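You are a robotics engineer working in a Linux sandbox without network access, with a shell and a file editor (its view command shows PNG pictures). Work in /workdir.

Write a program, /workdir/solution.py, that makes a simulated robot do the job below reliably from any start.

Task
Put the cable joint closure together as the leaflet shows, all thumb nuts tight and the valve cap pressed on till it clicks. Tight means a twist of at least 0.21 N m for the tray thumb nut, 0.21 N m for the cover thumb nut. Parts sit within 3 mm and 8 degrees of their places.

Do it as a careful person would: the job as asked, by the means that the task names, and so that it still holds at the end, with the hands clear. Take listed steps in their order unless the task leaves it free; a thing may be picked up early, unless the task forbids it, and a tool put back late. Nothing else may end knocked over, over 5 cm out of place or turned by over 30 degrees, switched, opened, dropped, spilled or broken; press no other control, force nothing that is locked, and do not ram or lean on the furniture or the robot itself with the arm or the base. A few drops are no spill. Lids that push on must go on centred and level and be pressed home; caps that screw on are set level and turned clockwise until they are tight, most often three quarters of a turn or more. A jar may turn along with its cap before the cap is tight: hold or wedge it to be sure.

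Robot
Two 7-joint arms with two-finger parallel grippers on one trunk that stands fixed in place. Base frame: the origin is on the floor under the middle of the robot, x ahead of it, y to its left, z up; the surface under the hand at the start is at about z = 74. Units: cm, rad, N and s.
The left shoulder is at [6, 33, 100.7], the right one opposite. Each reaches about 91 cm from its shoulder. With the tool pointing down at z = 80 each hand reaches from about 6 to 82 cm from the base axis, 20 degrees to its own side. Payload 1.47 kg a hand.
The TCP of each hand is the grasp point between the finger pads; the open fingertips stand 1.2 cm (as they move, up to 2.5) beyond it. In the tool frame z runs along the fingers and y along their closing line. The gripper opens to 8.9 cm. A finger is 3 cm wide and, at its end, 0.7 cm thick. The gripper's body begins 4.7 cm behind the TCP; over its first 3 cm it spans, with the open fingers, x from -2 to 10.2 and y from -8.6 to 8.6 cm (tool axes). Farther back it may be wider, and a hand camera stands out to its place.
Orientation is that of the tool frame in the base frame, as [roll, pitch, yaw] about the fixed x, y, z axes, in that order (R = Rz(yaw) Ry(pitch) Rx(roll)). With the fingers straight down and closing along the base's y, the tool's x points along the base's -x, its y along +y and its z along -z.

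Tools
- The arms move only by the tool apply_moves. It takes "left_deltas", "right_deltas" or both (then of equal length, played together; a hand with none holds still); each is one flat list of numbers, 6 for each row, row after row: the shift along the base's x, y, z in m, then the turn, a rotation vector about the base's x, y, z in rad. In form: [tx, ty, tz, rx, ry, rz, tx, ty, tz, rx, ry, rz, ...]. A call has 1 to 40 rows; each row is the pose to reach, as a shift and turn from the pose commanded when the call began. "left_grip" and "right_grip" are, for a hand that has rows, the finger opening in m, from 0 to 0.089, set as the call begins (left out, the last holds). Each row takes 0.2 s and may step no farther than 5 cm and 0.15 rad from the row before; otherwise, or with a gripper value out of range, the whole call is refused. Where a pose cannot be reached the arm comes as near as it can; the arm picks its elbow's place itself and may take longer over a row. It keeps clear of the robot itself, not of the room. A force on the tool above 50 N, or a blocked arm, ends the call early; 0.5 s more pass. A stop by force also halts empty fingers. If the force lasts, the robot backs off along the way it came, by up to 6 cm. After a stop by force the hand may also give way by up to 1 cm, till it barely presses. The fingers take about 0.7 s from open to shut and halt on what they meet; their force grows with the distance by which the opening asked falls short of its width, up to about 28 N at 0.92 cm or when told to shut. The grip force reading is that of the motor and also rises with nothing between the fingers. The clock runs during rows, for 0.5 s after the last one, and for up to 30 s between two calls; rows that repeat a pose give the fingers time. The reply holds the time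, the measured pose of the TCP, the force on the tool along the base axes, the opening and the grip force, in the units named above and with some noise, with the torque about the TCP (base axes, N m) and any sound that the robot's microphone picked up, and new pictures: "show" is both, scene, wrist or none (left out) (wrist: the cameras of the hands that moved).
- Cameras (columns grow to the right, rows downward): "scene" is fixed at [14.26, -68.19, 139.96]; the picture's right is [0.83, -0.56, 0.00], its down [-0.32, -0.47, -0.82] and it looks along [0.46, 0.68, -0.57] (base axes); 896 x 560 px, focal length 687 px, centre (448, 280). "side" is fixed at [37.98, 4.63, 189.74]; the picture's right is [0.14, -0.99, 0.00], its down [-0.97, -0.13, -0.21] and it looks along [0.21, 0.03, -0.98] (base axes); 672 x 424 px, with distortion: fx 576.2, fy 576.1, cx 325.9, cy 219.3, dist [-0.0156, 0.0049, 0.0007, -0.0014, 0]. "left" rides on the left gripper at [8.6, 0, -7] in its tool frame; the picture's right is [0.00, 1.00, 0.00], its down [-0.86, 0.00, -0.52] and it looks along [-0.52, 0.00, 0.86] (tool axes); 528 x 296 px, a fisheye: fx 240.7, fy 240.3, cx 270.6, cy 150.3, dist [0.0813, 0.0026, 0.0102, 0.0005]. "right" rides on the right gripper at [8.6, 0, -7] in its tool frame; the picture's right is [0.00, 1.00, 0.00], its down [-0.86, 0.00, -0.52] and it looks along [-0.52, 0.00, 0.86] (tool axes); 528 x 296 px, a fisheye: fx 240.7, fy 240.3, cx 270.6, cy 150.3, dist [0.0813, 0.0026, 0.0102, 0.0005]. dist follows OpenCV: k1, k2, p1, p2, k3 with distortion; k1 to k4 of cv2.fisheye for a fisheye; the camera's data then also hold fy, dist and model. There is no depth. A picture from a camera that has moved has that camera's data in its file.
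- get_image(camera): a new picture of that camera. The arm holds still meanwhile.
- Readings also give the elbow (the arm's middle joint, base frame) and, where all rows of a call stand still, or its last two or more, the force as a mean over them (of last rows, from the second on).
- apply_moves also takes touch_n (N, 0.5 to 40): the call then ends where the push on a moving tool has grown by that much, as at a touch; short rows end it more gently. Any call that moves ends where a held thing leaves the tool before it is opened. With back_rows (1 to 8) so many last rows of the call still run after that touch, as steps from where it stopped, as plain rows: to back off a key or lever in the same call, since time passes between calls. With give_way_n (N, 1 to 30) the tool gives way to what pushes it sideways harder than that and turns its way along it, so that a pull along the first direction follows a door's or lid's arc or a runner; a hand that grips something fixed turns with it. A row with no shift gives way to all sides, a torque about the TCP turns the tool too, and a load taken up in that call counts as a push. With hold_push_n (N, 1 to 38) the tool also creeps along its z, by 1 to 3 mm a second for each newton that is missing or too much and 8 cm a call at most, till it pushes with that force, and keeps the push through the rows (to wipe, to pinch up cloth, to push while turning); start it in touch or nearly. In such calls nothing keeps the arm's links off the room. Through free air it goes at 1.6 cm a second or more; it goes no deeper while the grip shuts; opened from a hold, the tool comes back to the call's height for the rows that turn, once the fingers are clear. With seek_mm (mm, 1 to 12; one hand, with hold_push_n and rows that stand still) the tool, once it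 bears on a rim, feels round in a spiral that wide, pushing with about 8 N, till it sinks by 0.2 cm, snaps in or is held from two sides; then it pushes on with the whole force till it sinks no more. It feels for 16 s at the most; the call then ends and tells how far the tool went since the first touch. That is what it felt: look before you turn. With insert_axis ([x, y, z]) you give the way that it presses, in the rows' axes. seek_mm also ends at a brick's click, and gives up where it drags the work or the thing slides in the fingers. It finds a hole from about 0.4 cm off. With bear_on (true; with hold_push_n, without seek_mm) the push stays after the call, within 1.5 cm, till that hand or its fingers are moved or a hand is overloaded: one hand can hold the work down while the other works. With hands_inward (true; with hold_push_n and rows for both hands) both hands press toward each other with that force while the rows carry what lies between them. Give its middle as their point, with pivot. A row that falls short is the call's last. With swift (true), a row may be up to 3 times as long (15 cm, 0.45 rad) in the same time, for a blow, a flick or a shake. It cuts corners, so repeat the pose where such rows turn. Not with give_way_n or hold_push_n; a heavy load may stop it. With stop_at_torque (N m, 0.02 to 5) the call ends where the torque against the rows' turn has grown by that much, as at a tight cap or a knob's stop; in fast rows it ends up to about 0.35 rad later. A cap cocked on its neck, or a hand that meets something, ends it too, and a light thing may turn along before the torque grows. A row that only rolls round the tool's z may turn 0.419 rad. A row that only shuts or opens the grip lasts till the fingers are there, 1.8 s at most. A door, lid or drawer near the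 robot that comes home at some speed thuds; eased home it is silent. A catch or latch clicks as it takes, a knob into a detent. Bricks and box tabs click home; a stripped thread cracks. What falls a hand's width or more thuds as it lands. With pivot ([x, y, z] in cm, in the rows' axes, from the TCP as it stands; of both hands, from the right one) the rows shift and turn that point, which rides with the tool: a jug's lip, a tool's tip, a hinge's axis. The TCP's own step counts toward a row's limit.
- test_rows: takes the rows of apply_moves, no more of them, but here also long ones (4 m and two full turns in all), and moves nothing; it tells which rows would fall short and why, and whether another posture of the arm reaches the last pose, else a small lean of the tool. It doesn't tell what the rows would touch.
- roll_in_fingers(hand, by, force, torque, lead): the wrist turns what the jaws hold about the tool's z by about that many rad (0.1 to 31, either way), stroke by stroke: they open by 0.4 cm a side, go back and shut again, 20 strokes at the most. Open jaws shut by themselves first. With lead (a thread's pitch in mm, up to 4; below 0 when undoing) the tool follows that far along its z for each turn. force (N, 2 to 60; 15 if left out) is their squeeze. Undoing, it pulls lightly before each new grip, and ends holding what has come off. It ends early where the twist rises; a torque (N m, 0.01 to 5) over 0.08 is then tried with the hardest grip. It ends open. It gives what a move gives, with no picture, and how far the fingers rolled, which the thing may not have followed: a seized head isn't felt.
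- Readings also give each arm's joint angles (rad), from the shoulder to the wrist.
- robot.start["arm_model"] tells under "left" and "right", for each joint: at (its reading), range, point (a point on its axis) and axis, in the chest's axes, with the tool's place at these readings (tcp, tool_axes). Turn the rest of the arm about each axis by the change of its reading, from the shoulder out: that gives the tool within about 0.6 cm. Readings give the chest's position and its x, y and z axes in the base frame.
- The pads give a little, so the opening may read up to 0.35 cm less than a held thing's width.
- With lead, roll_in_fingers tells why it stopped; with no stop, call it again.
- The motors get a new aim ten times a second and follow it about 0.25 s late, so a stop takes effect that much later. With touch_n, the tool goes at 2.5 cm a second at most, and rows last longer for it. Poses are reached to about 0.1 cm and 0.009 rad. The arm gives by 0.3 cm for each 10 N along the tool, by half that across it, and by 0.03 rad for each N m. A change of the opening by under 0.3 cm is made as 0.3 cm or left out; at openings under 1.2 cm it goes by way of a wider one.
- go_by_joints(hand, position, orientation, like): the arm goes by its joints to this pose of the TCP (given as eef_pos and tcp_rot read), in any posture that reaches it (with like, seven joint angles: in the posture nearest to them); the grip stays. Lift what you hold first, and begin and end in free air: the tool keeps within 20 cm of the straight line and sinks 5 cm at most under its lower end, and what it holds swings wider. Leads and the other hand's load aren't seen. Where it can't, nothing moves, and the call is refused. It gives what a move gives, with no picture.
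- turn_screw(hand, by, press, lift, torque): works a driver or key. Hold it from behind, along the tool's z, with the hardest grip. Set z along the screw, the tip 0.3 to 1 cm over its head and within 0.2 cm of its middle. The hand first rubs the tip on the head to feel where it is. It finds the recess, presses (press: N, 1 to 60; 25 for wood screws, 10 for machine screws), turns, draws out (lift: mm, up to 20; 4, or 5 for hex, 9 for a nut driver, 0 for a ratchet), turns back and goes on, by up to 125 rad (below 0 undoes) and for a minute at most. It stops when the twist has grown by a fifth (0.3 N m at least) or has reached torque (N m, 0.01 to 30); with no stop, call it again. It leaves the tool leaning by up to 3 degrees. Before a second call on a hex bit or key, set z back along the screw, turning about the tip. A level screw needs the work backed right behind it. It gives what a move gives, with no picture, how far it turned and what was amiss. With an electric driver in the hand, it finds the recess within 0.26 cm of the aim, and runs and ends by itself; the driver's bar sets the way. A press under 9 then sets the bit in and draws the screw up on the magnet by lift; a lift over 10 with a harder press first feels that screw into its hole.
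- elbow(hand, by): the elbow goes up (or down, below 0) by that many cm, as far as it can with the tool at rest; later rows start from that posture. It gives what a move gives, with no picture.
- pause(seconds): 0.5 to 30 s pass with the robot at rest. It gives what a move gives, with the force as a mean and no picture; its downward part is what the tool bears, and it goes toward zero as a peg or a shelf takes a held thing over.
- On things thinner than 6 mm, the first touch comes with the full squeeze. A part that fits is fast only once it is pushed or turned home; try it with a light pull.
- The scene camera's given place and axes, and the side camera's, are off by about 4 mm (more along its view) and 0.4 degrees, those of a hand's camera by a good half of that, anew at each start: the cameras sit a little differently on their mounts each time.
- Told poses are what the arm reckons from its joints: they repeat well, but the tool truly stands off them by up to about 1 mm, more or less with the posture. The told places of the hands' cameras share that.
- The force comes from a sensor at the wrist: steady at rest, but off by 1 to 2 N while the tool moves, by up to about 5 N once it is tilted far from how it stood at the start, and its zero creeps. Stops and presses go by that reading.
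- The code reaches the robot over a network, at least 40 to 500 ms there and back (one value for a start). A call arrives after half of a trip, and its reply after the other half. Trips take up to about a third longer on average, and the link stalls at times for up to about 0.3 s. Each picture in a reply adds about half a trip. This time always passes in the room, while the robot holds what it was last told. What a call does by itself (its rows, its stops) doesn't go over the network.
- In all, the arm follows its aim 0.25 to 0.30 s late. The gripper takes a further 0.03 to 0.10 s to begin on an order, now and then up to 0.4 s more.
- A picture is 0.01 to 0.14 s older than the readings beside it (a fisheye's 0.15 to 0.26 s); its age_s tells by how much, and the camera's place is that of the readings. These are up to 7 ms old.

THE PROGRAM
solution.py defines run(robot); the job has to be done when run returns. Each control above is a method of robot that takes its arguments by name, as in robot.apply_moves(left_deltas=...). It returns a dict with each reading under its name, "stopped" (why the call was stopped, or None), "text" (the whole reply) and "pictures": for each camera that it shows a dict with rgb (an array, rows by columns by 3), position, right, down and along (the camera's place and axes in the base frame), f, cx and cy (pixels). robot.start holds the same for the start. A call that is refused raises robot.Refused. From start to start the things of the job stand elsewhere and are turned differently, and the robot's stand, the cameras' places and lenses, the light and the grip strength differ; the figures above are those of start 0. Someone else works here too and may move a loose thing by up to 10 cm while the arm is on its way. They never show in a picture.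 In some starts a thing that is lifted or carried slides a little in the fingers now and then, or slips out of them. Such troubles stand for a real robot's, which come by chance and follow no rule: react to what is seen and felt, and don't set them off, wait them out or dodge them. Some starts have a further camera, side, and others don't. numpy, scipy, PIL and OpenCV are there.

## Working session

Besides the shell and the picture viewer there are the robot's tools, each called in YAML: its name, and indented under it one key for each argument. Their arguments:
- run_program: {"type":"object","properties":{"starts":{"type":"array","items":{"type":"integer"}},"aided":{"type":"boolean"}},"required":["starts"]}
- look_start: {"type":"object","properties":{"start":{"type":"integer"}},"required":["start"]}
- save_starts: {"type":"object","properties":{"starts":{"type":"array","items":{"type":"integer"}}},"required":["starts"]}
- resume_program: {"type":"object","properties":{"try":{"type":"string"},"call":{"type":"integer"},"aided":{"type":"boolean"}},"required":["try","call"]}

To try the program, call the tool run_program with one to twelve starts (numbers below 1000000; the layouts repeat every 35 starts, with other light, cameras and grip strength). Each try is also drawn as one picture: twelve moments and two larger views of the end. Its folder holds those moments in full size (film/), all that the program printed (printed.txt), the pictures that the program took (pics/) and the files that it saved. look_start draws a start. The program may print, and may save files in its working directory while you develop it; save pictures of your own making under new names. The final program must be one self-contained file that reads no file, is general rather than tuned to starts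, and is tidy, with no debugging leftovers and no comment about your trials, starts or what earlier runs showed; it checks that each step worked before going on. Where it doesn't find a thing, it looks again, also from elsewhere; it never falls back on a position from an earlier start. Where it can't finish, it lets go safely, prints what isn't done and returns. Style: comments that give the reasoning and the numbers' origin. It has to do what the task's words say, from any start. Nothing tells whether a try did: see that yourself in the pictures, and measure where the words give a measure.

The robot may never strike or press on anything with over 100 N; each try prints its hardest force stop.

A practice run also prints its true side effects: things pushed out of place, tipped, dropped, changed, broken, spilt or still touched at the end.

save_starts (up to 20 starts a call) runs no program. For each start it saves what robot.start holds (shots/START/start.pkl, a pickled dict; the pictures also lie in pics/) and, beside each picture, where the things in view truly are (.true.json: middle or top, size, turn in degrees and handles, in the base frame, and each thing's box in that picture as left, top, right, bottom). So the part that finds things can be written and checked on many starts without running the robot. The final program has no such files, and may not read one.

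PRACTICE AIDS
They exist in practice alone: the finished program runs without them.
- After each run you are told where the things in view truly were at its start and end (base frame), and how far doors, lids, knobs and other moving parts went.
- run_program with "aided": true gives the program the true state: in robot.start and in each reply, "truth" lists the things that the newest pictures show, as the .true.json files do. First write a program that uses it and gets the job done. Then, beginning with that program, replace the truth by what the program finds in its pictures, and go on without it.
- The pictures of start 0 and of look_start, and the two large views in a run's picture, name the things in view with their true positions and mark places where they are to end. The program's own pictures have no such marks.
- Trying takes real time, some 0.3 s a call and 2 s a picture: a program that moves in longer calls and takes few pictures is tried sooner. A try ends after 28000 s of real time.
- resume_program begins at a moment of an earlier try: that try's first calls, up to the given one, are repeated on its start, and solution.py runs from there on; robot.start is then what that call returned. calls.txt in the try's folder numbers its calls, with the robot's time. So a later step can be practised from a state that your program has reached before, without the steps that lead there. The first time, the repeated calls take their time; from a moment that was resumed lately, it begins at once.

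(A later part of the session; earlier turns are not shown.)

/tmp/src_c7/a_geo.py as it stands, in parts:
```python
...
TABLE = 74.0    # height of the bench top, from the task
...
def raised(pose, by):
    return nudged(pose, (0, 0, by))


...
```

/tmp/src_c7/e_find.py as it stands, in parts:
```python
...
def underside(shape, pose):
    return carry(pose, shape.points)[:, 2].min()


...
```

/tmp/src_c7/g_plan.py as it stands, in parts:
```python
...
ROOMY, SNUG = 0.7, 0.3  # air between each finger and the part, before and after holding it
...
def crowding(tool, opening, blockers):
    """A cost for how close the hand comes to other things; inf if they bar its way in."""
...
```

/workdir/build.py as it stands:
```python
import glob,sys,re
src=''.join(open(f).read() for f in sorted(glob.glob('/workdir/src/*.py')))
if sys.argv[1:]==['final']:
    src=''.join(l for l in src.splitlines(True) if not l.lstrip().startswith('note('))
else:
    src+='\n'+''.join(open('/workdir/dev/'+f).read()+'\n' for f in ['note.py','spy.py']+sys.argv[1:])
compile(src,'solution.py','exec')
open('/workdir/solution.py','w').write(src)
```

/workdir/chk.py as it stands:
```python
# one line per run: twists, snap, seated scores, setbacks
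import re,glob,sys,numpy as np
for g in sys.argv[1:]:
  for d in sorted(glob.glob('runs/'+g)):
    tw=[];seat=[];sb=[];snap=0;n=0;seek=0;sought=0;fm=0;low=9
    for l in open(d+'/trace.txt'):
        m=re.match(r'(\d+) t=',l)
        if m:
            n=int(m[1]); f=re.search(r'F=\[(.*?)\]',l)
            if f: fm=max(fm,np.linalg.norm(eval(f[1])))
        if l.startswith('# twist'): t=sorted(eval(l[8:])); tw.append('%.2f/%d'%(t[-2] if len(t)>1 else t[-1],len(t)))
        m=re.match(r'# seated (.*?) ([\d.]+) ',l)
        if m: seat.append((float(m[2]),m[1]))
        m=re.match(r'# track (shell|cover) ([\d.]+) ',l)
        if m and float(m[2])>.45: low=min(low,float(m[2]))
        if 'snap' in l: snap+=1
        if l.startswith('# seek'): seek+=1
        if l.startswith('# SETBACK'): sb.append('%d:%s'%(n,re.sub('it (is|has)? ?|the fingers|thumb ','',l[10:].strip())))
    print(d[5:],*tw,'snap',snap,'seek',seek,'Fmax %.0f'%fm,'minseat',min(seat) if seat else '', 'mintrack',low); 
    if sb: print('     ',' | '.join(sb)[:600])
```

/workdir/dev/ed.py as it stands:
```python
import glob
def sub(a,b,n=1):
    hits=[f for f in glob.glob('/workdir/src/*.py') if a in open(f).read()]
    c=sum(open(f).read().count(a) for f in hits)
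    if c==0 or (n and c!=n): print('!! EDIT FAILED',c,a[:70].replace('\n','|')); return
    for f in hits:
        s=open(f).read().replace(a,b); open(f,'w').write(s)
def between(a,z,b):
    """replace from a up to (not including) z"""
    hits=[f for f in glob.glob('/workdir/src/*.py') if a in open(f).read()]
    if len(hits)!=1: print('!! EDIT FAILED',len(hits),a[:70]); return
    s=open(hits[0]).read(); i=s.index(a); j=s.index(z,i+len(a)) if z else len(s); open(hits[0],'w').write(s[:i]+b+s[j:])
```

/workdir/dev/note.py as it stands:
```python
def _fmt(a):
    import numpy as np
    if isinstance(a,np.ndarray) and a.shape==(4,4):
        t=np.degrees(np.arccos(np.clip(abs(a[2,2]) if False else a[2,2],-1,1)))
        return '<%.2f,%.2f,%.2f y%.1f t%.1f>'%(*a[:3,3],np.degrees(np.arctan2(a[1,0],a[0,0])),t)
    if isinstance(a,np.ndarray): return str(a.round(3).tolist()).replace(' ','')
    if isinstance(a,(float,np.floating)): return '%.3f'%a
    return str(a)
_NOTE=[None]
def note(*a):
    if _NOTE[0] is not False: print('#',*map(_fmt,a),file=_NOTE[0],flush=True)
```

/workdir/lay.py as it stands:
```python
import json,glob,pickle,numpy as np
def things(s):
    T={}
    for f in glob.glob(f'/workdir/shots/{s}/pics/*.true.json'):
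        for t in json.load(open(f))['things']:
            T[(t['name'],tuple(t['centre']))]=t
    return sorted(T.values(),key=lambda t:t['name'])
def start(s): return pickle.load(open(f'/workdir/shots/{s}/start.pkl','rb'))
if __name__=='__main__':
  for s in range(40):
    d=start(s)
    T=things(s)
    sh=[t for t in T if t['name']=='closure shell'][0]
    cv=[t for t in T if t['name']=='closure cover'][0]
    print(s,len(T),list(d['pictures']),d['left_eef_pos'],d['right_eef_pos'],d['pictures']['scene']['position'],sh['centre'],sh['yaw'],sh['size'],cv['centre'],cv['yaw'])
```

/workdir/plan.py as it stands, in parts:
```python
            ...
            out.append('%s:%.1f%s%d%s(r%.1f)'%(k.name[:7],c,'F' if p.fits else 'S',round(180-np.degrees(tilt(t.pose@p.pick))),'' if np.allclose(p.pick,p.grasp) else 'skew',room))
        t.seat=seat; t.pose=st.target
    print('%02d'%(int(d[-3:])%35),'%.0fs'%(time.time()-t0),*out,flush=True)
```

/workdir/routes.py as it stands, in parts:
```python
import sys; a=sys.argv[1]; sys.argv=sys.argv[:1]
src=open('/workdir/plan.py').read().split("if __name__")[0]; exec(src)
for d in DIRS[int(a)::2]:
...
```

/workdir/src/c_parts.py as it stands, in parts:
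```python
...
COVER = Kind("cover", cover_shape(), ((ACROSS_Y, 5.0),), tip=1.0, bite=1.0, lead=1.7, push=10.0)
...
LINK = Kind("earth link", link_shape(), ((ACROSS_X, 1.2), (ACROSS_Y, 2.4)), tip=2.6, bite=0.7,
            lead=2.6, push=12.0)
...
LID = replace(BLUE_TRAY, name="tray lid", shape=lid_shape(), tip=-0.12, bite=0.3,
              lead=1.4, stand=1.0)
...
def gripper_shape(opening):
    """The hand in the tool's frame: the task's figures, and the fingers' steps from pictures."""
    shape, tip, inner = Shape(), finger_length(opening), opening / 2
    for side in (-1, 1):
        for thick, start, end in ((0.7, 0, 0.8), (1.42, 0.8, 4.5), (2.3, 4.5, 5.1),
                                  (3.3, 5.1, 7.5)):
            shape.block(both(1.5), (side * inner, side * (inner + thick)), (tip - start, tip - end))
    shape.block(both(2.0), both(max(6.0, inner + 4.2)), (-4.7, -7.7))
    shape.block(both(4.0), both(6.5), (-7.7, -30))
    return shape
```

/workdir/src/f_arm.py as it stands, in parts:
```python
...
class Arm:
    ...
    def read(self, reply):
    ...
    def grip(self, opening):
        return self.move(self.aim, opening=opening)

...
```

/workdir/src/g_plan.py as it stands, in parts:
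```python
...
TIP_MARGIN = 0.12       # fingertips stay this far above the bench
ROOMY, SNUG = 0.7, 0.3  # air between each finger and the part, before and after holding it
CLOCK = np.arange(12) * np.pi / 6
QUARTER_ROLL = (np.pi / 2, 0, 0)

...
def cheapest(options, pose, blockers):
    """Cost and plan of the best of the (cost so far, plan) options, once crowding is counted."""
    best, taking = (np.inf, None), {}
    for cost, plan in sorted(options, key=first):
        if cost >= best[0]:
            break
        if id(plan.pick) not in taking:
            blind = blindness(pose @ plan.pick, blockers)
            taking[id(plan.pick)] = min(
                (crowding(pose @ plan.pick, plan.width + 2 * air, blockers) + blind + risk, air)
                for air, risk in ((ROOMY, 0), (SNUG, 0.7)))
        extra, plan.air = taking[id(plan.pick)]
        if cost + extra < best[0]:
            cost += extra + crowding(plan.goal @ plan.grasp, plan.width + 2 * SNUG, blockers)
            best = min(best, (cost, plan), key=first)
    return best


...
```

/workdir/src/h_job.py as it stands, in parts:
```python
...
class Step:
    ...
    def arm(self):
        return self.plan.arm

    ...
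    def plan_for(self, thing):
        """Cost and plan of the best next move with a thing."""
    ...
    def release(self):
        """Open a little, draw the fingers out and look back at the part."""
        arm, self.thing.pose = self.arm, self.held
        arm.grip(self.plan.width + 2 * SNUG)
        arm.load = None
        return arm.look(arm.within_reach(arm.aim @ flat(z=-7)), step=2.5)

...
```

View /tmp/o.png

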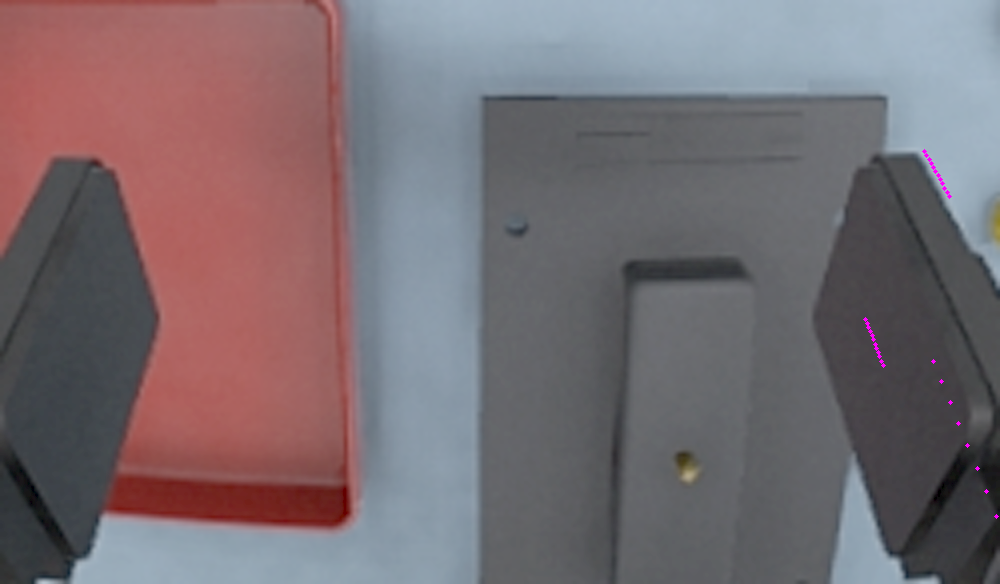

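```bash
cd /workdir && cat > /tmp/ed4.py <<'EOF'
exec(open('/workdir/dev/ed.py').read())
sub('(1.42, 0.8, 4.5)','(1.35, 0.8, 4.5)')
sub('''ROOMY, SNUG = 0.7, 0.3  # air between each finger and the part, before and after holding it
''','''ROOMY, SNUG = 0.7, 0.3  # air between each finger and the part, before and after holding it
SCANT = 0.2             # all that the seals leave a finger beside the fitted earth link
''')
sub('''            taking[id(plan.pick)] = min(
                (crowding(pose @ plan.pick, plan.width + 2 * air, blockers) + blind + risk, air)
''','''            # A fifth more air is allowed for, lest a finger's back land on a rim by a hair.
            taking[id(plan.pick)] = min(
                (crowding(pose @ plan.pick, plan.width + 2.4 * air, blockers) + blind + risk, air)
''')
sub('''            cost += extra + crowding(plan.goal @ plan.grasp, plan.width + 2 * SNUG, blockers)''','''            cost += extra + crowding(plan.goal @ plan.grasp, plan.width + 2 * SCANT, blockers)''')
sub('''        arm.grip(self.plan.width + 2 * SNUG)
''','''        arm.grip(self.plan.width + 2 * (SCANT if self.kind is LINK else SNUG))
''')
s=open('/workdir/plan.py').read()
s=s.replace('''        t.seat=seat; t.pose=st.target
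''','''            if not p.fits:
                t.pose=raised(p.goal,TABLE-underside(k.shape,p.goal)); c,p=st.plan_for(t)
                if p is None or not p.fits: out.append('**AGAIN**')
        t.pose=st.target
        if k.shape.radius>5 and k is not COVER:
            c,p=st.plan_for(t)
            if p is None or not p.fits or (p.air!=SNUG and k is not LID): out.append('regrip %s %.1f %s'%(k.name,c,p and (p.fits,p.air)))
        t.seat=seat
''')
open('/workdir/plan.py','w').write(s)
EOF
python3 /tmp/ed4.py; (OMP_NUM_THREADS=1 python3 plan.py 0 2>&1 | grep -v '^#' > /tmp/p0.txt & OMP_NUM_THREADS=1 python3 plan.py 1 2>&1 | grep -v '^#' > /tmp/p1.txt; wait); sort /tmp/p0.txt /tmp/p1.txt | cut -c1-220 | awk 'NF>2'
```

```text
00 19s tray th:4.2S15(r0.6) cover t:3.1S15(r3.0)
03 16s blankin:8.1S27skew(r1.3)
04 23s brown t:4.9F15(r0.1) tray th:3.5S15(r1.2) cover t:3.2S15(r1.7)
05 20s cartrid:4.4S30(r3.0) tray th:4.2S30(r3.0) cover t:2.9S0(r3.0)
07 22s cover t:3.3S15(r1.4)
08 18s cover t:4.3S30(r1.6)
09 17s cover t:2.9S0(r3.0)
11 18s cover t:4.5S30(r2.1)
12 16s blankin:7.6S23skew(r1.9) cover t:2.5S0(r1.2)
13 15s tray th:3.2S15(r3.0)
14 17s blankin:4.8S30(r1.9) cartrid:6.1S45(r3.0)
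15 18s cover t:3.2S15(r1.0)
18 21s cover t:3.6S15(r0.8)
21 16s earth l:3.7S15(r2.1)
22 20s cover t:3.3S15(r1.4)
24 22s earth l:4.1S15(r2.4) cover t:3.2S15(r1.9)
25 19s earth l:5.2S30(r3.0)
26 18s cable s:4.9S30(r1.7) tray th:3.2S15(r1.3)
29 20s cover t:3.1S15(r1.3)
31 16s cover t:2.9S0(r3.0)
34 17s blankin:5.4S30(r1.4) cover t:3.2S15(r1.3)
```

```bash
cd /workdir && python3 build.py && OMP_NUM_THREADS=1 M=0 timeout 560 python3 mock.py 009_start111 2>&1 | grep -v '^#' | tail -8 | cut -c1-200
```

```text
off: [] unused []
```

run_program:
  starts: [303,304,306,307,308,310,311,312,313,323,330,333]

```text
start 303: the program ran to its end; ended at 942 s after 354 calls; force stops 0; side effects: none; picture: runs/021_start303/film.png
truly, at the start (base frame, cm): closure shell middle [45.5, 4.4, 77.7], turned -2.0 degrees; cable seal middle [62.8, 13.6, 75.7], turned -146.0 degrees; blanking seal middle [68.0, -2.6, 75.7], turned -89.0 degrees; blanking seal middle [68.3, -12.3, 75.7], turned -2.0 degrees; cable seal middle [80.1, 31.1, 75.7], turned 55.0 degrees; desiccant cartridge middle [73.8, -22.3, 76.3], turned -67.0 degrees; earth link middle [63.2, -20.7, 76.0], turned -85.0 degrees; splice tray middle [50.1, -29.8, 74.5], turned -7.0 degrees; splice tray middle [69.7, -30.0, 74.5], turned 4.0 degrees; splice tray middle [45.1, -46.6, 74.5], turned -67.0 degrees; splice tray middle [37.8, -16.8, 74.5], turned -137.0 degrees; tray lid middle [75.1, -41.0, 75.2], turned -10.0 degrees; closure cover middle [60.1, 30.6, 76.1], turned -2.0 degrees; tray thumb nut middle [65.6, 3.4, 74.8], turned -15.0 degrees; cover thumb nut middle [50.6, 18.2, 74.8], turned 128.0 degrees; cover thumb nut middle [63.0, -8.1, 74.8], turned 130.0 degrees
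truly, at the end (base frame, cm): closure shell middle [45.4, 4.4, 77.7], turned -2.0 degrees; cable seal middle [32.4, 2.5, 78.1], turned 178.0 degrees; blanking seal middle [58.2, 1.7, 78.1], turned -2.0 degrees; blanking seal middle [32.5, 7.1, 78.1], turned -1.0 degrees; cable seal middle [58.5, 6.2, 78.1], turned -2.0 degrees; desiccant cartridge middle [35.7, 4.7, 77.1], turned -39.0 degrees; earth link middle [55.3, 4.1, 76.8], turned -2.0 degrees; splice tray middle [45.5, 4.4, 75.7], turned -2.0 degrees; splice tray middle [45.5, 4.4, 76.7], turned -3.0 degrees; splice tray middle [45.5, 4.4, 77.7], turned -2.0 degrees; splice tray middle [45.5, 4.3, 78.7], turned 178.0 degrees; tray lid middle [45.4, 4.3, 79.4], turned -2.0 degrees; closure cover middle [45.5, 4.3, 81.9], turned -2.0 degrees; tray thumb nut middle [45.4, 4.4, 80.4], turned -45.0 degrees; cover thumb nut middle [54.2, -2.5, 81.3], turned 78.0 degrees; cover thumb nut middle [36.2, -1.9, 81.3], turned 131.0 degrees

start 304: the program ran to its end; ended at 1126 s after 381 calls; force stops 0; side effects: none; picture: runs/021_start304/film.png
truly, at the start (base frame, cm): closure shell middle [56.0, -4.0, 77.7], turned -90.0 degrees; cable seal middle [41.1, 0.2, 75.7], turned -168.0 degrees; blanking seal middle [67.8, -5.1, 75.7], turned 90.0 degrees; blanking seal middle [74.7, -14.0, 75.7], turned -68.0 degrees; cable seal middle [52.0, 14.4, 75.7], turned 156.0 degrees; desiccant cartridge middle [57.5, -22.4, 76.3], turned 176.0 degrees; earth link middle [74.4, -5.8, 76.0], turned -162.0 degrees; splice tray middle [50.4, -28.8, 74.5], turned 95.0 degrees; splice tray middle [62.8, -31.6, 74.5], turned 9.0 degrees; splice tray middle [53.1, -52.1, 74.5], turned -42.0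 degrees; splice tray middle [31.8, -19.1, 74.5], turned 45.0 degrees; tray lid middle [76.8, -43.5, 75.2], turned -5.0 degrees; closure cover middle [67.7, 30.5, 76.1], turned -1.0 degrees; tray thumb nut middle [68.5, 0.7, 74.8], turned 136.0 degrees; cover thumb nut middle [35.6, -6.4, 74.8], turned -96.0 degrees; cover thumb nut middle [38.1, 16.5, 74.8], turned -165.0 degrees
truly, at the end (base frame, cm): closure shell middle [56.0, -4.0, 77.7], turned -90.0 degrees; cable seal middle [58.3, -17.0, 78.1], turned 90.0 degrees; blanking seal middle [58.4, 9.0, 78.1], turned 90.0 degrees; blanking seal middle [53.6, -17.0, 78.1], turned -91.0 degrees; cable seal middle [53.8, 9.0, 78.1], turned 90.0 degrees; earth link middle [56.0, -13.7, 76.8], turned -90.0 degrees; splice tray middle [56.1, -3.9, 75.7], turned 90.0 degrees; splice tray middle [56.1, -3.9, 76.7], turned 90.0 degrees; splice tray middle [56.1, -3.9, 77.7], turned 89.0 degrees; splice tray middle [56.1, -3.9, 78.7], turned 90.0 degrees; tray lid middle [56.1, -4.0, 79.4], turned 90.0 degrees; closure cover middle [56.1, -4.0, 81.9], turned -90.0 degrees; tray thumb nut middle [56.0, -4.0, 80.4], turned 134.0 degrees; cover thumb nut middle [62.6, -13.0, 81.3], turned -130.0 degrees; cover thumb nut middle [49.5, 5.1, 81.3], turned 157.0 degrees; cover thumb nut middle [62.7, 5.0, 81.3], turned 28.0 degrees
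cover: it does not seem to be home

start 306: the program ran to its end; ended at 1105 s after 403 calls; force stops 0; side effects: none; picture: runs/021_start306/film.png
truly, at the start (base frame, cm): closure shell middle [61.0, -4.0, 77.7], turned -90.0 degrees; cable seal middle [79.1, 5.2, 75.7], turned -41.0 degrees; blanking seal middle [70.0, -25.2, 75.7], turned -91.0 degrees; blanking seal middle [64.3, 19.9, 75.7], turned -126.0 degrees; cable seal middle [44.8, -12.9, 75.7], turned 1.0 degrees; desiccant cartridge middle [72.5, -8.0, 76.3], turned -177.0 degrees; earth link middle [38.2, -10.6, 76.0], turned 170.0 degrees; splice tray middle [50.6, -43.0, 74.5], turned 9.0 degrees; splice tray middle [77.0, -29.2, 74.5], turned -95.0 degrees; splice tray middle [68.4, -53.5, 74.5], turned -136.0 degrees; splice tray middle [57.4, -28.6, 74.5], turned -2.0 degrees; tray lid middle [68.2, -40.9, 75.2], turned -1.0 degrees; closure cover middle [73.2, 32.8, 76.1], turned 1.0 degrees; tray thumb nut middle [78.0, 10.6, 74.8], turned 53.0 degrees; cover thumb nut middle [53.8, 17.8, 74.8], turned 30.0 degrees; cover thumb nut middle [73.7, 16.6, 74.8], turned -129.0 degrees
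truly, at the end (base frame, cm): closure shell middle [61.0, -3.9, 77.7], turned -90.0 degrees; cable seal middle [63.2, -16.9, 78.1], turned -90.0 degrees; blanking seal middle [58.6, -16.9, 78.1], turned -92.0 degrees; blanking seal middle [63.4, 9.0, 78.1], turned -90.0 degrees; cable seal middle [58.7, 9.1, 78.1], turned -90.0 degrees; desiccant cartridge middle [61.1, 5.9, 77.1], turned -87.0 degrees; earth link middle [61.0, -13.6, 76.8], turned 90.0 degrees; splice tray middle [61.1, -3.9, 75.7], turned 90.0 degrees; splice tray middle [61.0, -3.8, 76.7], turned -90.0 degrees; splice tray middle [61.1, -3.9, 77.7], turned -90.0 degrees; splice tray middle [61.0, -3.8, 78.7], turned 90.0 degrees; tray lid middle [61.0, -3.8, 79.4], turned 90.0 degrees; closure cover middle [61.1, -4.0, 81.9], turned -90.0 degrees; tray thumb nut middle [61.0, -3.9, 80.4], turned -4.0 degrees; cover thumb nut middle [54.4, 5.1, 81.3], turned 1.0 degrees; cover thumb nut middle [54.3, -12.9, 81.3], turned 170.0 degrees
blanking seal: it is not where it was

start 307: the program ran to its end; ended at 944 s after 359 calls; force stops 0; side effects: none; picture: runs/021_start307/film.png
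truly, at the start (base frame, cm): closure shell middle [56.0, -9.0, 77.7], turned -90.0 degrees; cable seal middle [74.8, -19.2, 75.7], turned 24.0 degrees; blanking seal middle [74.4, -7.9, 75.7], turned -4.0 degrees; blanking seal middle [44.5, -15.0, 75.7], turned -84.0 degrees; cable seal middle [46.2, 8.7, 75.7], turned 43.0 degrees; desiccant cartridge middle [71.3, 0.2, 76.3], turned -67.0 degrees; earth link middle [63.4, -27.1, 76.0], turned -84.0 degrees; splice tray middle [41.2, -45.5, 74.5], turned -121.0 degrees; splice tray middle [68.5, -35.1, 74.5], turned -8.0 degrees; splice tray middle [57.0, -57.6, 74.5], turned 3.0 degrees; splice tray middle [46.0, -33.3, 74.5], turned -175.0 degrees; tray lid middle [72.4, -45.6, 75.2], turned -15.0 degrees; closure cover middle [53.7, 26.8, 76.1], turned -9.0 degrees; tray thumb nut middle [72.9, 18.5, 74.8], turned 69.0 degrees; cover thumb nut middle [39.0, 1.2, 74.8], turned 180.0 degrees; cover thumb nut middle [73.5, 10.7, 74.8], turned -42.0 degrees
truly, at the end (base frame, cm): closure shell middle [55.9, -9.0, 77.7], turned -90.0 degrees; cable seal middle [58.3, -22.1, 78.1], turned 90.0 degrees; blanking seal middle [53.6, -22.0, 78.1], turned -92.0 degrees; blanking seal middle [58.3, 4.0, 78.1], turned -90.0 degrees; cable seal middle [53.7, 3.9, 78.1], turned 90.0 degrees; desiccant cartridge middle [56.0, 0.7, 77.1], turned -127.0 degrees; splice tray middle [56.0, -9.0, 75.7], turned -90.0 degrees; splice tray middle [56.0, -9.0, 76.7], turned 90.0 degrees; splice tray middle [56.0, -9.0, 77.7], turned 90.0 degrees; splice tray middle [56.0, -9.1, 78.7], turned -90.0 degrees; tray lid middle [56.0, -9.1, 79.4], turned 90.0 degrees; closure cover middle [55.9, -9.1, 81.9], turned -90.0 degrees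; tray thumb nut middle [55.9, -9.0, 80.4], turned 36.0 degrees; cover thumb nut middle [62.5, -18.0, 81.3], turned 118.0 degrees; cover thumb nut middle [62.6, 0.0, 81.3], turned -75.0 degrees; cover thumb nut middle [49.4, 0.0, 81.3], turned -23.0 degrees
brown tray: it does not seem to be home

start 308: the program ran to its end; ended at 1033 s after 370 calls; force stops 0; side effects: none; picture: runs/021_start308/film.png
truly, at the start (base frame, cm): closure shell middle [48.0, -0.9, 77.7], turned 175.0 degrees; cable seal middle [65.8, -16.8, 75.7], turned 8.0 degrees; blanking seal middle [74.1, -10.1, 75.7], turned -73.0 degrees; blanking seal middle [57.9, -24.8, 75.7], turned -31.0 degrees; cable seal middle [52.3, -20.4, 75.7], turned 60.0 degrees; desiccant cartridge middle [57.0, -13.6, 76.3], turned -45.0 degrees; earth link middle [79.1, -52.9, 76.0], turned -94.0 degrees; splice tray middle [58.6, -35.5, 74.5], turned -93.0 degrees; splice tray middle [75.0, -34.6, 74.5], turned 1.0 degrees; splice tray middle [47.8, -42.6, 74.5], turned -98.0 degrees; splice tray middle [41.9, -19.0, 74.5], turned -121.0 degrees; tray lid middle [80.1, -42.3, 75.2], turned 5.0 degrees; closure cover middle [57.9, 34.5, 76.1], turned -8.0 degrees; tray thumb nut middle [72.5, 17.8, 74.8], turned 75.0 degrees; cover thumb nut middle [50.5, 14.4, 74.8], turned -61.0 degrees; cover thumb nut middle [36.4, 20.6, 74.8], turned -149.0 degrees
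truly, at the end (base frame, cm): closure shell middle [47.7, -0.8, 77.7], turned 175.0 degrees; cable seal middle [34.6, -2.1, 78.1], turned -5.0 degrees; blanking seal middle [34.9, 2.6, 78.1], turned -4.0 degrees; blanking seal middle [60.5, -4.1, 78.1], turned -5.0 degrees; cable seal middle [60.9, 0.5, 78.1], turned -5.0 degrees; desiccant cartridge middle [57.6, -1.5, 77.1], turned -109.0 degrees; earth link middle [38.0, 0.0, 76.8], turned -5.0 degrees; splice tray middle [47.8, -0.7, 75.7], turned -5.0 degrees; splice tray middle [47.8, -0.8, 76.7], turned -5.0 degrees; splice tray middle [47.8, -0.7, 77.7], turned -5.0 degrees; splice tray middle [47.8, -0.8, 78.7], turned 175.0 degrees; tray lid middle [47.8, -0.8, 79.4], turned -5.0 degrees; closure cover middle [47.9, -0.9, 81.9], turned -5.0 degrees; tray thumb nut middle [47.7, -0.8, 80.4], turned 37.0 degrees; cover thumb nut middle [57.2, 5.1, 81.3], turned -60.0 degrees; cover thumb nut middle [39.3, 6.5, 81.3], turned 174.0 degrees
blanking seal: it is not where it was
cable seal: it is not where it was

start 310: the program ran to its end; ended at 911 s after 341 calls; force stops 0; side effects: none; picture: runs/021_start310/film.png
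truly, at the start (base frame, cm): closure shell middle [56.0, 1.0, 77.7], turned -90.0 degrees; cable seal middle [44.3, 3.5, 75.7], turned 60.0 degrees; blanking seal middle [59.3, -20.3, 75.7], turned 18.0 degrees; blanking seal middle [68.0, 22.6, 75.7], turned 81.0 degrees; cable seal middle [73.4, -0.4, 75.7], turned -65.0 degrees; desiccant cartridge middle [74.1, -17.5, 76.3], turned 61.0 degrees; earth link middle [68.5, -8.1, 76.0], turned -44.0 degrees; splice tray middle [46.1, -23.4, 74.5], turned -8.0 degrees; splice tray middle [77.1, -27.1, 74.5], turned -25.0 degrees; splice tray middle [44.2, -44.1, 74.5], turned 14.0 degrees; splice tray middle [36.5, -9.4, 74.5], turned 161.0 degrees; tray lid middle [69.2, -39.4, 75.2], turned -11.0 degrees; closure cover middle [73.5, 35.0, 76.1], turned 6.0 degrees; tray thumb nut middle [68.5, 16.5, 74.8], turned -153.0 degrees; cover thumb nut middle [74.0, 9.7, 74.8], turned -74.0 degrees; cover thumb nut middle [49.1, 21.4, 74.8], turned 63.0 degrees
truly, at the end (base frame, cm): closure shell middle [55.9, 1.0, 77.7], turned -90.0 degrees; cable seal middle [53.6, 14.0, 78.1], turned 90.0 degrees; blanking seal middle [53.6, -12.0, 78.1], turned 88.0 degrees; blanking seal middle [58.2, 14.0, 78.1], turned 90.0 degrees; cable seal middle [58.3, -12.0, 78.1], turned -90.0 degrees; desiccant cartridge middle [56.0, 10.8, 77.1], turned 91.0 degrees; earth link middle [56.0, -8.8, 76.8], turned -90.0 degrees; splice tray middle [56.0, 1.1, 75.7], turned 90.0 degrees; splice tray middle [56.0, 1.1, 76.7], turned 90.0 degrees; splice tray middle [56.0, 1.0, 77.7], turned 90.0 degrees; splice tray middle [55.9, 1.1, 78.7], turned -90.0 degrees; tray lid middle [55.9, 1.0, 79.4], turned 90.0 degrees; closure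 cover middle [56.0, 1.0, 81.9], turned -90.0 degrees; tray thumb nut middle [55.9, 1.0, 80.4], turned 179.0 degrees; cover thumb nut middle [62.5, 10.0, 81.3], turned 17.0 degrees; cover thumb nut middle [49.3, 10.0, 81.3], turned 30.0 degrees

start 311: the program ran to its end; ended at 1138 s after 371 calls; force stops 0; side effects: none; picture: runs/021_start311/film.png
truly, at the start (base frame, cm): closure shell middle [57.3, 5.1, 77.7], turned -85.0 degrees; cable seal middle [71.4, 26.1, 75.7], turned 174.0 degrees; blanking seal middle [42.6, 1.3, 75.7], turned -114.0 degrees; blanking seal middle [68.2, -29.6, 75.7], turned 98.0 degrees; cable seal middle [41.9, 10.5, 75.7], turned -10.0 degrees; desiccant cartridge middle [71.3, -11.4, 76.3], turned 136.0 degrees; earth link middle [65.9, -19.8, 76.0], turned 102.0 degrees; splice tray middle [32.7, -16.1, 74.5], turned -82.0 degrees; splice tray middle [65.5, -42.2, 74.5], turned -165.0 degrees; splice tray middle [36.5, -35.1, 74.5], turned 55.0 degrees; splice tray middle [57.7, -20.5, 74.5], turned 98.0 degrees; tray lid middle [82.3, -27.9, 75.2], turned -3.0 degrees; closure cover middle [61.1, 41.8, 76.1], turned 6.0 degrees; tray thumb nut middle [73.6, 18.9, 74.8], turned 129.0 degrees; cover thumb nut middle [31.6, 16.6, 74.8], turned -87.0 degrees; cover thumb nut middle [58.7, 23.8, 74.8], turned 120.0 degrees
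truly, at the end (base frame, cm): closure shell middle [57.3, 5.1, 77.7], turned -84.0 degrees; cable seal middle [60.9, -7.7, 78.1], turned 95.0 degrees; blanking seal middle [58.4, 18.2, 78.1], turned -84.0 degrees; blanking seal middle [56.3, -8.1, 78.1], turned 94.0 degrees; cable seal middle [53.7, 17.8, 78.1], turned 96.0 degrees; desiccant cartridge middle [56.4, 14.8, 77.1], turned 171.0 degrees; earth link middle [58.3, -4.7, 76.8], turned 95.0 degrees; splice tray middle [57.4, 5.2, 75.7], turned -85.0 degrees; splice tray middle [57.4, 5.2, 76.7], turned -85.0 degrees; splice tray middle [57.4, 5.2, 78.7], turned 95.0 degrees; tray lid middle [57.4, 5.1, 79.4], turned 95.0 degrees; closure cover middle [57.4, 5.0, 81.9], turned -84.0 degrees; tray thumb nut middle [57.3, 5.1, 80.4], turned 79.0 degrees; cover thumb nut middle [63.0, 14.7, 81.3], turned -112.0 degrees; cover thumb nut middle [64.8, -3.3, 81.3], turned 50.0 degrees; cover thumb nut middle [51.6, -4.5, 81.3], turned -17.0 degrees
blanking seal: it is not where it was

start 312: the program ran to its end; ended at 1045 s after 384 calls; force stops 0; side effects: none; picture: runs/021_start312/film.png
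truly, at the start (base frame, cm): closure shell middle [56.0, 1.0, 77.7], turned -90.0 degrees; cable seal middle [70.3, 2.1, 75.7], turned 84.0 degrees; blanking seal middle [44.8, -0.4, 75.7], turned 32.0 degrees; blanking seal middle [70.2, -2.6, 75.7], turned 130.0 degrees; cable seal middle [74.3, 9.6, 75.7], turned -179.0 degrees; desiccant cartridge middle [70.2, -11.4, 76.3], turned -26.0 degrees; earth link middle [70.7, -22.9, 76.0], turned 23.0 degrees; splice tray middle [35.5, -25.4, 74.5], turned 31.0 degrees; splice tray middle [57.0, -29.5, 74.5], turned 172.0 degrees; splice tray middle [50.2, -40.1, 74.5], turned 177.0 degrees; splice tray middle [52.6, -21.1, 74.5], turned -3.0 degrees; tray lid middle [79.4, -36.7, 75.2], turned 7.0 degrees; closure cover middle [68.4, 33.3, 76.1], turned 5.0 degrees; tray thumb nut middle [48.4, 17.9, 74.8], turned -76.0 degrees; cover thumb nut middle [57.7, 19.0, 74.8], turned -102.0 degrees; cover thumb nut middle [41.5, 24.5, 74.8], turned 150.0 degrees
truly, at the end (base frame, cm): closure shell middle [55.8, 1.0, 77.7], turned -90.0 degrees; cable seal middle [53.4, 14.0, 78.1], turned 90.0 degrees; blanking seal middle [53.7, -12.0, 78.1], turned -90.0 degrees; blanking seal middle [58.1, 14.1, 78.1], turned 90.0 degrees; cable seal middle [58.2, -12.0, 78.1], turned -90.0 degrees; desiccant cartridge middle [55.8, 10.9, 77.1], turned 4.0 degrees; earth link middle [56.0, -8.8, 76.8], turned 90.0 degrees; splice tray middle [55.9, 1.0, 75.7], turned -90.0 degrees; splice tray middle [55.9, 1.1, 76.7], turned -90.0 degrees; splice tray middle [55.9, 1.0, 77.7], turned -90.0 degrees; splice tray middle [55.9, 1.1, 78.7], turned 90.0 degrees; tray lid middle [55.9, 1.1, 79.4], turned 90.0 degrees; closure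 cover middle [56.0, 1.0, 81.9], turned -90.0 degrees; tray thumb nut middle [55.8, 1.0, 80.4], turned -94.0 degrees; cover thumb nut middle [49.3, -8.0, 81.3], turned 167.0 degrees; cover thumb nut middle [49.2, 10.0, 81.3], turned 121.0 degrees
blue tray: it has slid in the fingers
green tray: it does not seem to be home
brown tray: it has slid in the fingers
tray thumb nut: it is not where it was

start 313: the program ran to its end; ended at 1038 s after 372 calls; force stops 0; side effects: none; picture: runs/021_start313/film.png
truly, at the start (base frame, cm): closure shell middle [48.2, 2.5, 77.7], turned 179.0 degrees; cable seal middle [57.0, 24.4, 75.7], turned 52.0 degrees; blanking seal middle [74.8, -2.6, 75.7], turned -136.0 degrees; blanking seal middle [72.3, 2.7, 75.7], turned 166.0 degrees; cable seal middle [74.6, 16.3, 75.7], turned -77.0 degrees; desiccant cartridge middle [76.4, -24.4, 76.3], turned -92.0 degrees; earth link middle [72.8, -16.4, 76.0], turned 131.0 degrees; splice tray middle [53.2, -26.4, 74.5], turned 13.0 degrees; splice tray middle [80.8, -41.7, 74.5], turned -174.0 degrees; splice tray middle [54.6, -40.0, 74.5], turned -107.0 degrees; splice tray middle [54.1, -12.6, 74.5], turned -13.0 degrees; tray lid middle [86.5, -29.2, 75.2], turned 6.0 degrees; closure cover middle [68.0, 41.9, 76.1], turned 9.0 degrees; tray thumb nut middle [57.9, 16.9, 74.8], turned 13.0 degrees; cover thumb nut middle [71.5, 25.1, 74.8], turned -69.0 degrees; cover thumb nut middle [69.7, 10.8, 74.8], turned -103.0 degrees
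truly, at the end (base frame, cm): closure shell middle [48.0, 2.7, 77.7], turned 179.0 degrees; cable seal middle [61.1, 4.8, 78.1], turned -1.0 degrees; blanking seal middle [35.0, 5.3, 78.1], turned 179.0 degrees; blanking seal middle [61.0, 0.2, 78.1], turned 179.0 degrees; cable seal middle [35.0, 0.6, 78.1], turned 180.0 degrees; desiccant cartridge middle [57.9, 2.5, 77.1], turned -64.0 degrees; earth link middle [38.2, 3.0, 76.8], turned 179.0 degrees; splice tray middle [48.1, 2.7, 75.7], turned -1.0 degrees; splice tray middle [48.1, 2.7, 76.7], turned 178.0 degrees; splice tray middle [48.1, 2.7, 77.7], turned 179.0 degrees; splice tray middle [48.1, 2.7, 78.7], turned -1.0 degrees; tray lid middle [48.1, 2.7, 79.4], turned -1.0 degrees; closure cover middle [48.1, 2.7, 81.9], turned -1.0 degrees; tray thumb nut middle [48.0, 2.7, 80.4], turned -18.0 degrees; cover thumb nut middle [38.9, -3.7, 81.3], turned -154.0 degrees; cover thumb nut middle [39.1, 9.5, 81.3], turned -139.0 degrees
cover: it is not where it was
cover thumb nut: it does not seem to be home

start 323: the program ran to its end; ended at 953 s after 382 calls; force stops 0; side effects: none; picture: runs/021_start323/film.png
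truly, at the start (base frame, cm): closure shell middle [57.1, 11.9, 77.7], turned -90.0 degrees; cable seal middle [43.1, 16.3, 75.7], turned 72.0 degrees; blanking seal middle [66.1, -8.6, 75.7], turned 153.0 degrees; blanking seal middle [38.3, -6.2, 75.7], turned -88.0 degrees; cable seal middle [65.7, 46.3, 75.7], turned 104.0 degrees; desiccant cartridge middle [72.7, 7.1, 76.3], turned 13.0 degrees; earth link middle [54.8, -38.7, 76.0], turned -19.0 degrees; splice tray middle [55.6, -19.3, 74.5], turned -9.0 degrees; splice tray middle [82.4, -18.1, 74.5], turned 17.0 degrees; splice tray middle [50.9, -30.2, 74.5], turned -11.0 degrees; splice tray middle [54.1, -8.2, 74.5], turned -7.0 degrees; tray lid middle [73.3, -31.3, 75.2], turned 0.0 degrees; closure cover middle [45.1, 45.2, 76.1], turned -6.0 degrees; tray thumb nut middle [61.2, 32.3, 74.8], turned 98.0 degrees; cover thumb nut middle [86.4, 40.3, 74.8], turned 135.0 degrees; cover thumb nut middle [42.9, 22.1, 74.8], turned 75.0 degrees
truly, at the end (base frame, cm): closure shell middle [57.1, 11.8, 77.7], turned -90.0 degrees; cable seal middle [54.8, 24.8, 78.1], turned 90.0 degrees; blanking seal middle [54.8, -1.2, 78.1], turned 90.0 degrees; cable seal middle [59.3, -1.2, 78.1], turned 90.0 degrees; desiccant cartridge middle [57.1, 21.6, 77.1], turned -17.0 degrees; earth link middle [57.1, 2.0, 76.8], turned -91.0 degrees; splice tray middle [57.1, 11.9, 75.7], turned 90.0 degrees; splice tray middle [57.1, 11.9, 76.7], turned 90.0 degrees; splice tray middle [57.1, 11.9, 77.7], turned 90.0 degrees; splice tray middle [57.1, 11.8, 78.7], turned -90.0 degrees; tray lid middle [57.1, 11.9, 79.4], turned 90.0 degrees; closure cover middle [57.2, 11.8, 81.9], turned -90.0 degrees; tray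 thumb nut middle [57.1, 11.8, 80.4], turned 66.0 degrees; cover thumb nut middle [63.7, 20.8, 81.3], turned 105.0 degrees; cover thumb nut middle [50.5, 20.9, 81.3], turned 40.0 degrees; cover thumb nut middle [63.6, 2.8, 81.3], turned 97.0 degrees

start 330: the program ran to its end; ended at 1003 s after 369 calls; force stops 0; side effects: none; picture: runs/021_start330/film.png
truly, at the start (base frame, cm): closure shell middle [57.4, 9.1, 77.7], turned -87.0 degrees; cable seal middle [69.7, 21.3, 75.7], turned -127.0 degrees; blanking seal middle [74.1, -7.7, 75.7], turned -82.0 degrees; blanking seal middle [44.3, -1.0, 75.7], turned -108.0 degrees; cable seal middle [71.3, 15.1, 75.7], turned -70.0 degrees; desiccant cartridge middle [61.6, -33.1, 76.3], turned -115.0 degrees; earth link middle [71.8, 4.8, 76.0], turned -52.0 degrees; splice tray middle [49.2, -21.4, 74.5], turned 12.0 degrees; splice tray middle [82.2, -15.4, 74.5], turned 178.0 degrees; splice tray middle [49.2, -34.8, 74.5], turned 138.0 degrees; splice tray middle [54.0, -11.4, 74.5], turned -5.0 degrees; tray lid middle [66.0, -25.9, 75.2], turned -11.0 degrees; closure cover middle [55.0, 44.7, 76.1], turned 0.0 degrees; tray thumb nut middle [66.0, 30.9, 74.8], turned -30.0 degrees; cover thumb nut middle [51.9, 29.2, 74.8], turned -60.0 degrees; cover thumb nut middle [80.8, 37.6, 74.8], turned -140.0 degrees
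truly, at the end (base frame, cm): closure shell middle [57.3, 9.1, 77.7], turned -87.0 degrees; cable seal middle [54.4, 21.9, 78.1], turned -87.0 degrees; blanking seal middle [55.8, -4.0, 78.1], turned -87.0 degrees; blanking seal middle [59.0, 22.1, 78.1], turned -87.0 degrees; cable seal middle [60.4, -3.8, 78.1], turned -87.0 degrees; desiccant cartridge middle [56.9, 18.9, 77.1], turned -52.0 degrees; earth link middle [57.9, -0.8, 76.8], turned -87.0 degrees; splice tray middle [57.4, 9.1, 75.7], turned 93.0 degrees; splice tray middle [57.4, 9.1, 76.7], turned -87.0 degrees; splice tray middle [57.4, 9.1, 77.7], turned -87.0 degrees; splice tray middle [57.4, 9.1, 78.7], turned -87.0 degrees; tray lid middle [57.4, 9.1, 79.4], turned 93.0 degrees; closure cover middle [57.4, 9.0, 81.9], turned -87.0 degrees; tray thumb nut middle [57.3, 9.1, 80.4], turned -60.0 degrees; cover thumb nut middle [50.3, 17.7, 81.3], turned -83.0 degrees; cover thumb nut middle [63.5, 18.4, 81.3], turned -176.0 degrees
earth link: it does not seem to be home
blue tray: it is not where it was

start 333: the program ran to its end; ended at 1072 s after 367 calls; force stops 0; side effects: none; picture: runs/021_start333/film.png
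truly, at the start (base frame, cm): closure shell middle [62.7, -2.8, 77.7], turned -92.0 degrees; cable seal middle [48.6, -7.6, 75.7], turned -64.0 degrees; blanking seal middle [74.0, -20.0, 75.7], turned 103.0 degrees; blanking seal middle [65.1, -24.1, 75.7], turned -176.0 degrees; cable seal middle [47.5, -19.4, 75.7], turned 25.0 degrees; desiccant cartridge middle [42.1, -49.4, 76.3], turned -82.0 degrees; earth link middle [39.3, -9.0, 76.0], turned -170.0 degrees; splice tray middle [52.8, -30.6, 74.5], turned -19.0 degrees; splice tray middle [67.5, -55.3, 74.5], turned -166.0 degrees; splice tray middle [47.5, -40.8, 74.5], turned -2.0 degrees; splice tray middle [79.0, -34.1, 74.5], turned 178.0 degrees; tray lid middle [73.7, -43.5, 75.2], turned -16.0 degrees; closure cover middle [56.9, 33.2, 76.1], turned 179.0 degrees; tray thumb nut middle [73.8, 18.5, 74.8], turned 24.0 degrees; cover thumb nut middle [45.7, 7.9, 74.8], turned 176.0 degrees; cover thumb nut middle [65.4, 18.7, 74.8], turned 135.0 degrees
truly, at the end (base frame, cm): closure shell middle [62.5, -2.7, 77.7], turned -92.0 degrees; blanking seal middle [59.8, -15.6, 78.1], turned 87.0 degrees; blanking seal middle [65.3, 10.2, 78.1], turned -92.0 degrees; cable seal middle [64.4, -15.8, 78.1], turned 88.0 degrees; desiccant cartridge middle [63.0, 7.0, 77.1], turned -24.0 degrees; earth link middle [62.3, -12.5, 76.8], turned 88.0 degrees; splice tray middle [62.6, -2.6, 75.7], turned 88.0 degrees; splice tray middle [62.6, -2.7, 76.7], turned -92.0 degrees; splice tray middle [62.6, -2.6, 77.7], turned 88.0 degrees; splice tray middle [62.6, -2.7, 78.7], turned -92.0 degrees; tray lid middle [62.6, -2.7, 79.4], turned 88.0 degrees; closure cover middle [62.6, -2.8, 81.9], turned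 88.0 degrees; tray thumb nut middle [62.5, -2.7, 80.4], turned -8.0 degrees; cover thumb nut middle [56.3, 6.5, 81.3], turned 177.0 degrees; cover thumb nut middle [55.6, -11.5, 81.3], turned 104.0 degrees; cover thumb nut middle [68.8, -12.0, 81.3], turned -139.0 degrees
green tray: it slipped out of the fingers
```

```bash
cd /workdir && cp -r src /tmp/src_021 && python3 chk.py '021*' | cut -c1-260; ls runs/021_start303/film | tail -5; python3 - <<'EOF'
import cv2,glob,numpy as np
ims=[]
for d in sorted(glob.glob('/workdir/runs/021*')):
    im=cv2.imread(d+'/film.png'); a=np.hstack([im[:200,100:320],im[400:600,960+100:1280]]); cv2.putText(a,d[-3:],(5,190),0,0.7,(0,0,255),2); ims.append(a)
cv2.imwrite('/tmp/o.png',np.vstack([np.hstack(ims[i:i+3]) for i in range(0,12,3)]))
EOF
```

```text
021_start303 0.28/11 0.32/11 0.28/10 0.29/7 0.28/12 snap 1 seek 0 Fmax 30 minseat (0.675, 'earth link') mintrack 0.647
021_start304 0.29/9 0.45/14 0.29/10 0.35/12 0.30/9 snap 1 seek 0 Fmax 30 minseat (0.629, 'cartridge') mintrack 0.736
      202:cover does not seem to be home
021_start306 0.28/7 0.33/9 0.28/11 0.29/15 0.30/14 snap 1 seek 0 Fmax 29 minseat (0.664, 'cable seal') mintrack 0.633
      67:blanking seal not where was
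021_start307 0.31/11 0.29/9 0.29/13 0.28/10 0.29/6 snap 1 seek 0 Fmax 30 minseat (0.655, 'earth link') mintrack 0.654
      136:brown tray does not seem to be home
021_start308 0.30/12 0.28/8 0.28/4 0.32/9 0.30/10 snap 1 seek 2 Fmax 29 minseat (0.653, 'cartridge') mintrack 0.655
      25:blanking seal not where was | 49:cable seal not where was
021_start310 0.30/8 0.34/11 0.34/9 0.28/9 0.30/6 snap 1 seek 0 Fmax 29 minseat (0.598, 'cartridge') mintrack 0.698
021_start311 0.31/7 0.28/12 0.34/12 0.32/10 0.28/8 snap 1 seek 0 Fmax 29 minseat (0.649, 'cartridge') mintrack 0.636
      21:blanking seal not where was
021_start312 0.31/9 0.30/4 0.35/9 0.30/9 0.32/7 snap 1 seek 0 Fmax 30 minseat (0.601, 'cartridge') mintrack 0.7
      97:blue tray slid in  | 137:green tray does not seem to be home | 148:brown tray slid in  | 178:tray nut not where was
021_start313 0.29/9 0.30/6 0.28/11 0.30/2 0.32/9 0.28/5 snap 1 seek 2 Fmax 30 minseat (0.652, 'cartridge') mintrack 0.481
      185:cover not where was | 273:cover nut does not seem to be home
021_start323 0.29/16 0.30/19 0.32/14 0.28/10 0.28/9 snap 1 seek 0 Fmax 28 minseat (0.655, 'earth link') mintrack 0.66
021_start330 0.32/10 0.29/11 0.28/7 0.40/11 0.28/5 snap 1 seek 0 Fmax 29 minseat (0.645, 'cartridge') mintrack 0.715
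      86:earth link does not seem to be home | 92:blue tray not where was
021_start333 0.30/9 0.29/9 0.32/5 0.29/9 0.29/13 snap 1 seek 0 Fmax 28 minseat (0.674, 'cartridge') mintrack 0.7
      116:green tray slipped out of 
07_400s.png
08_496s.png
09_617s.png
10_849s.png
11_942s.png
```

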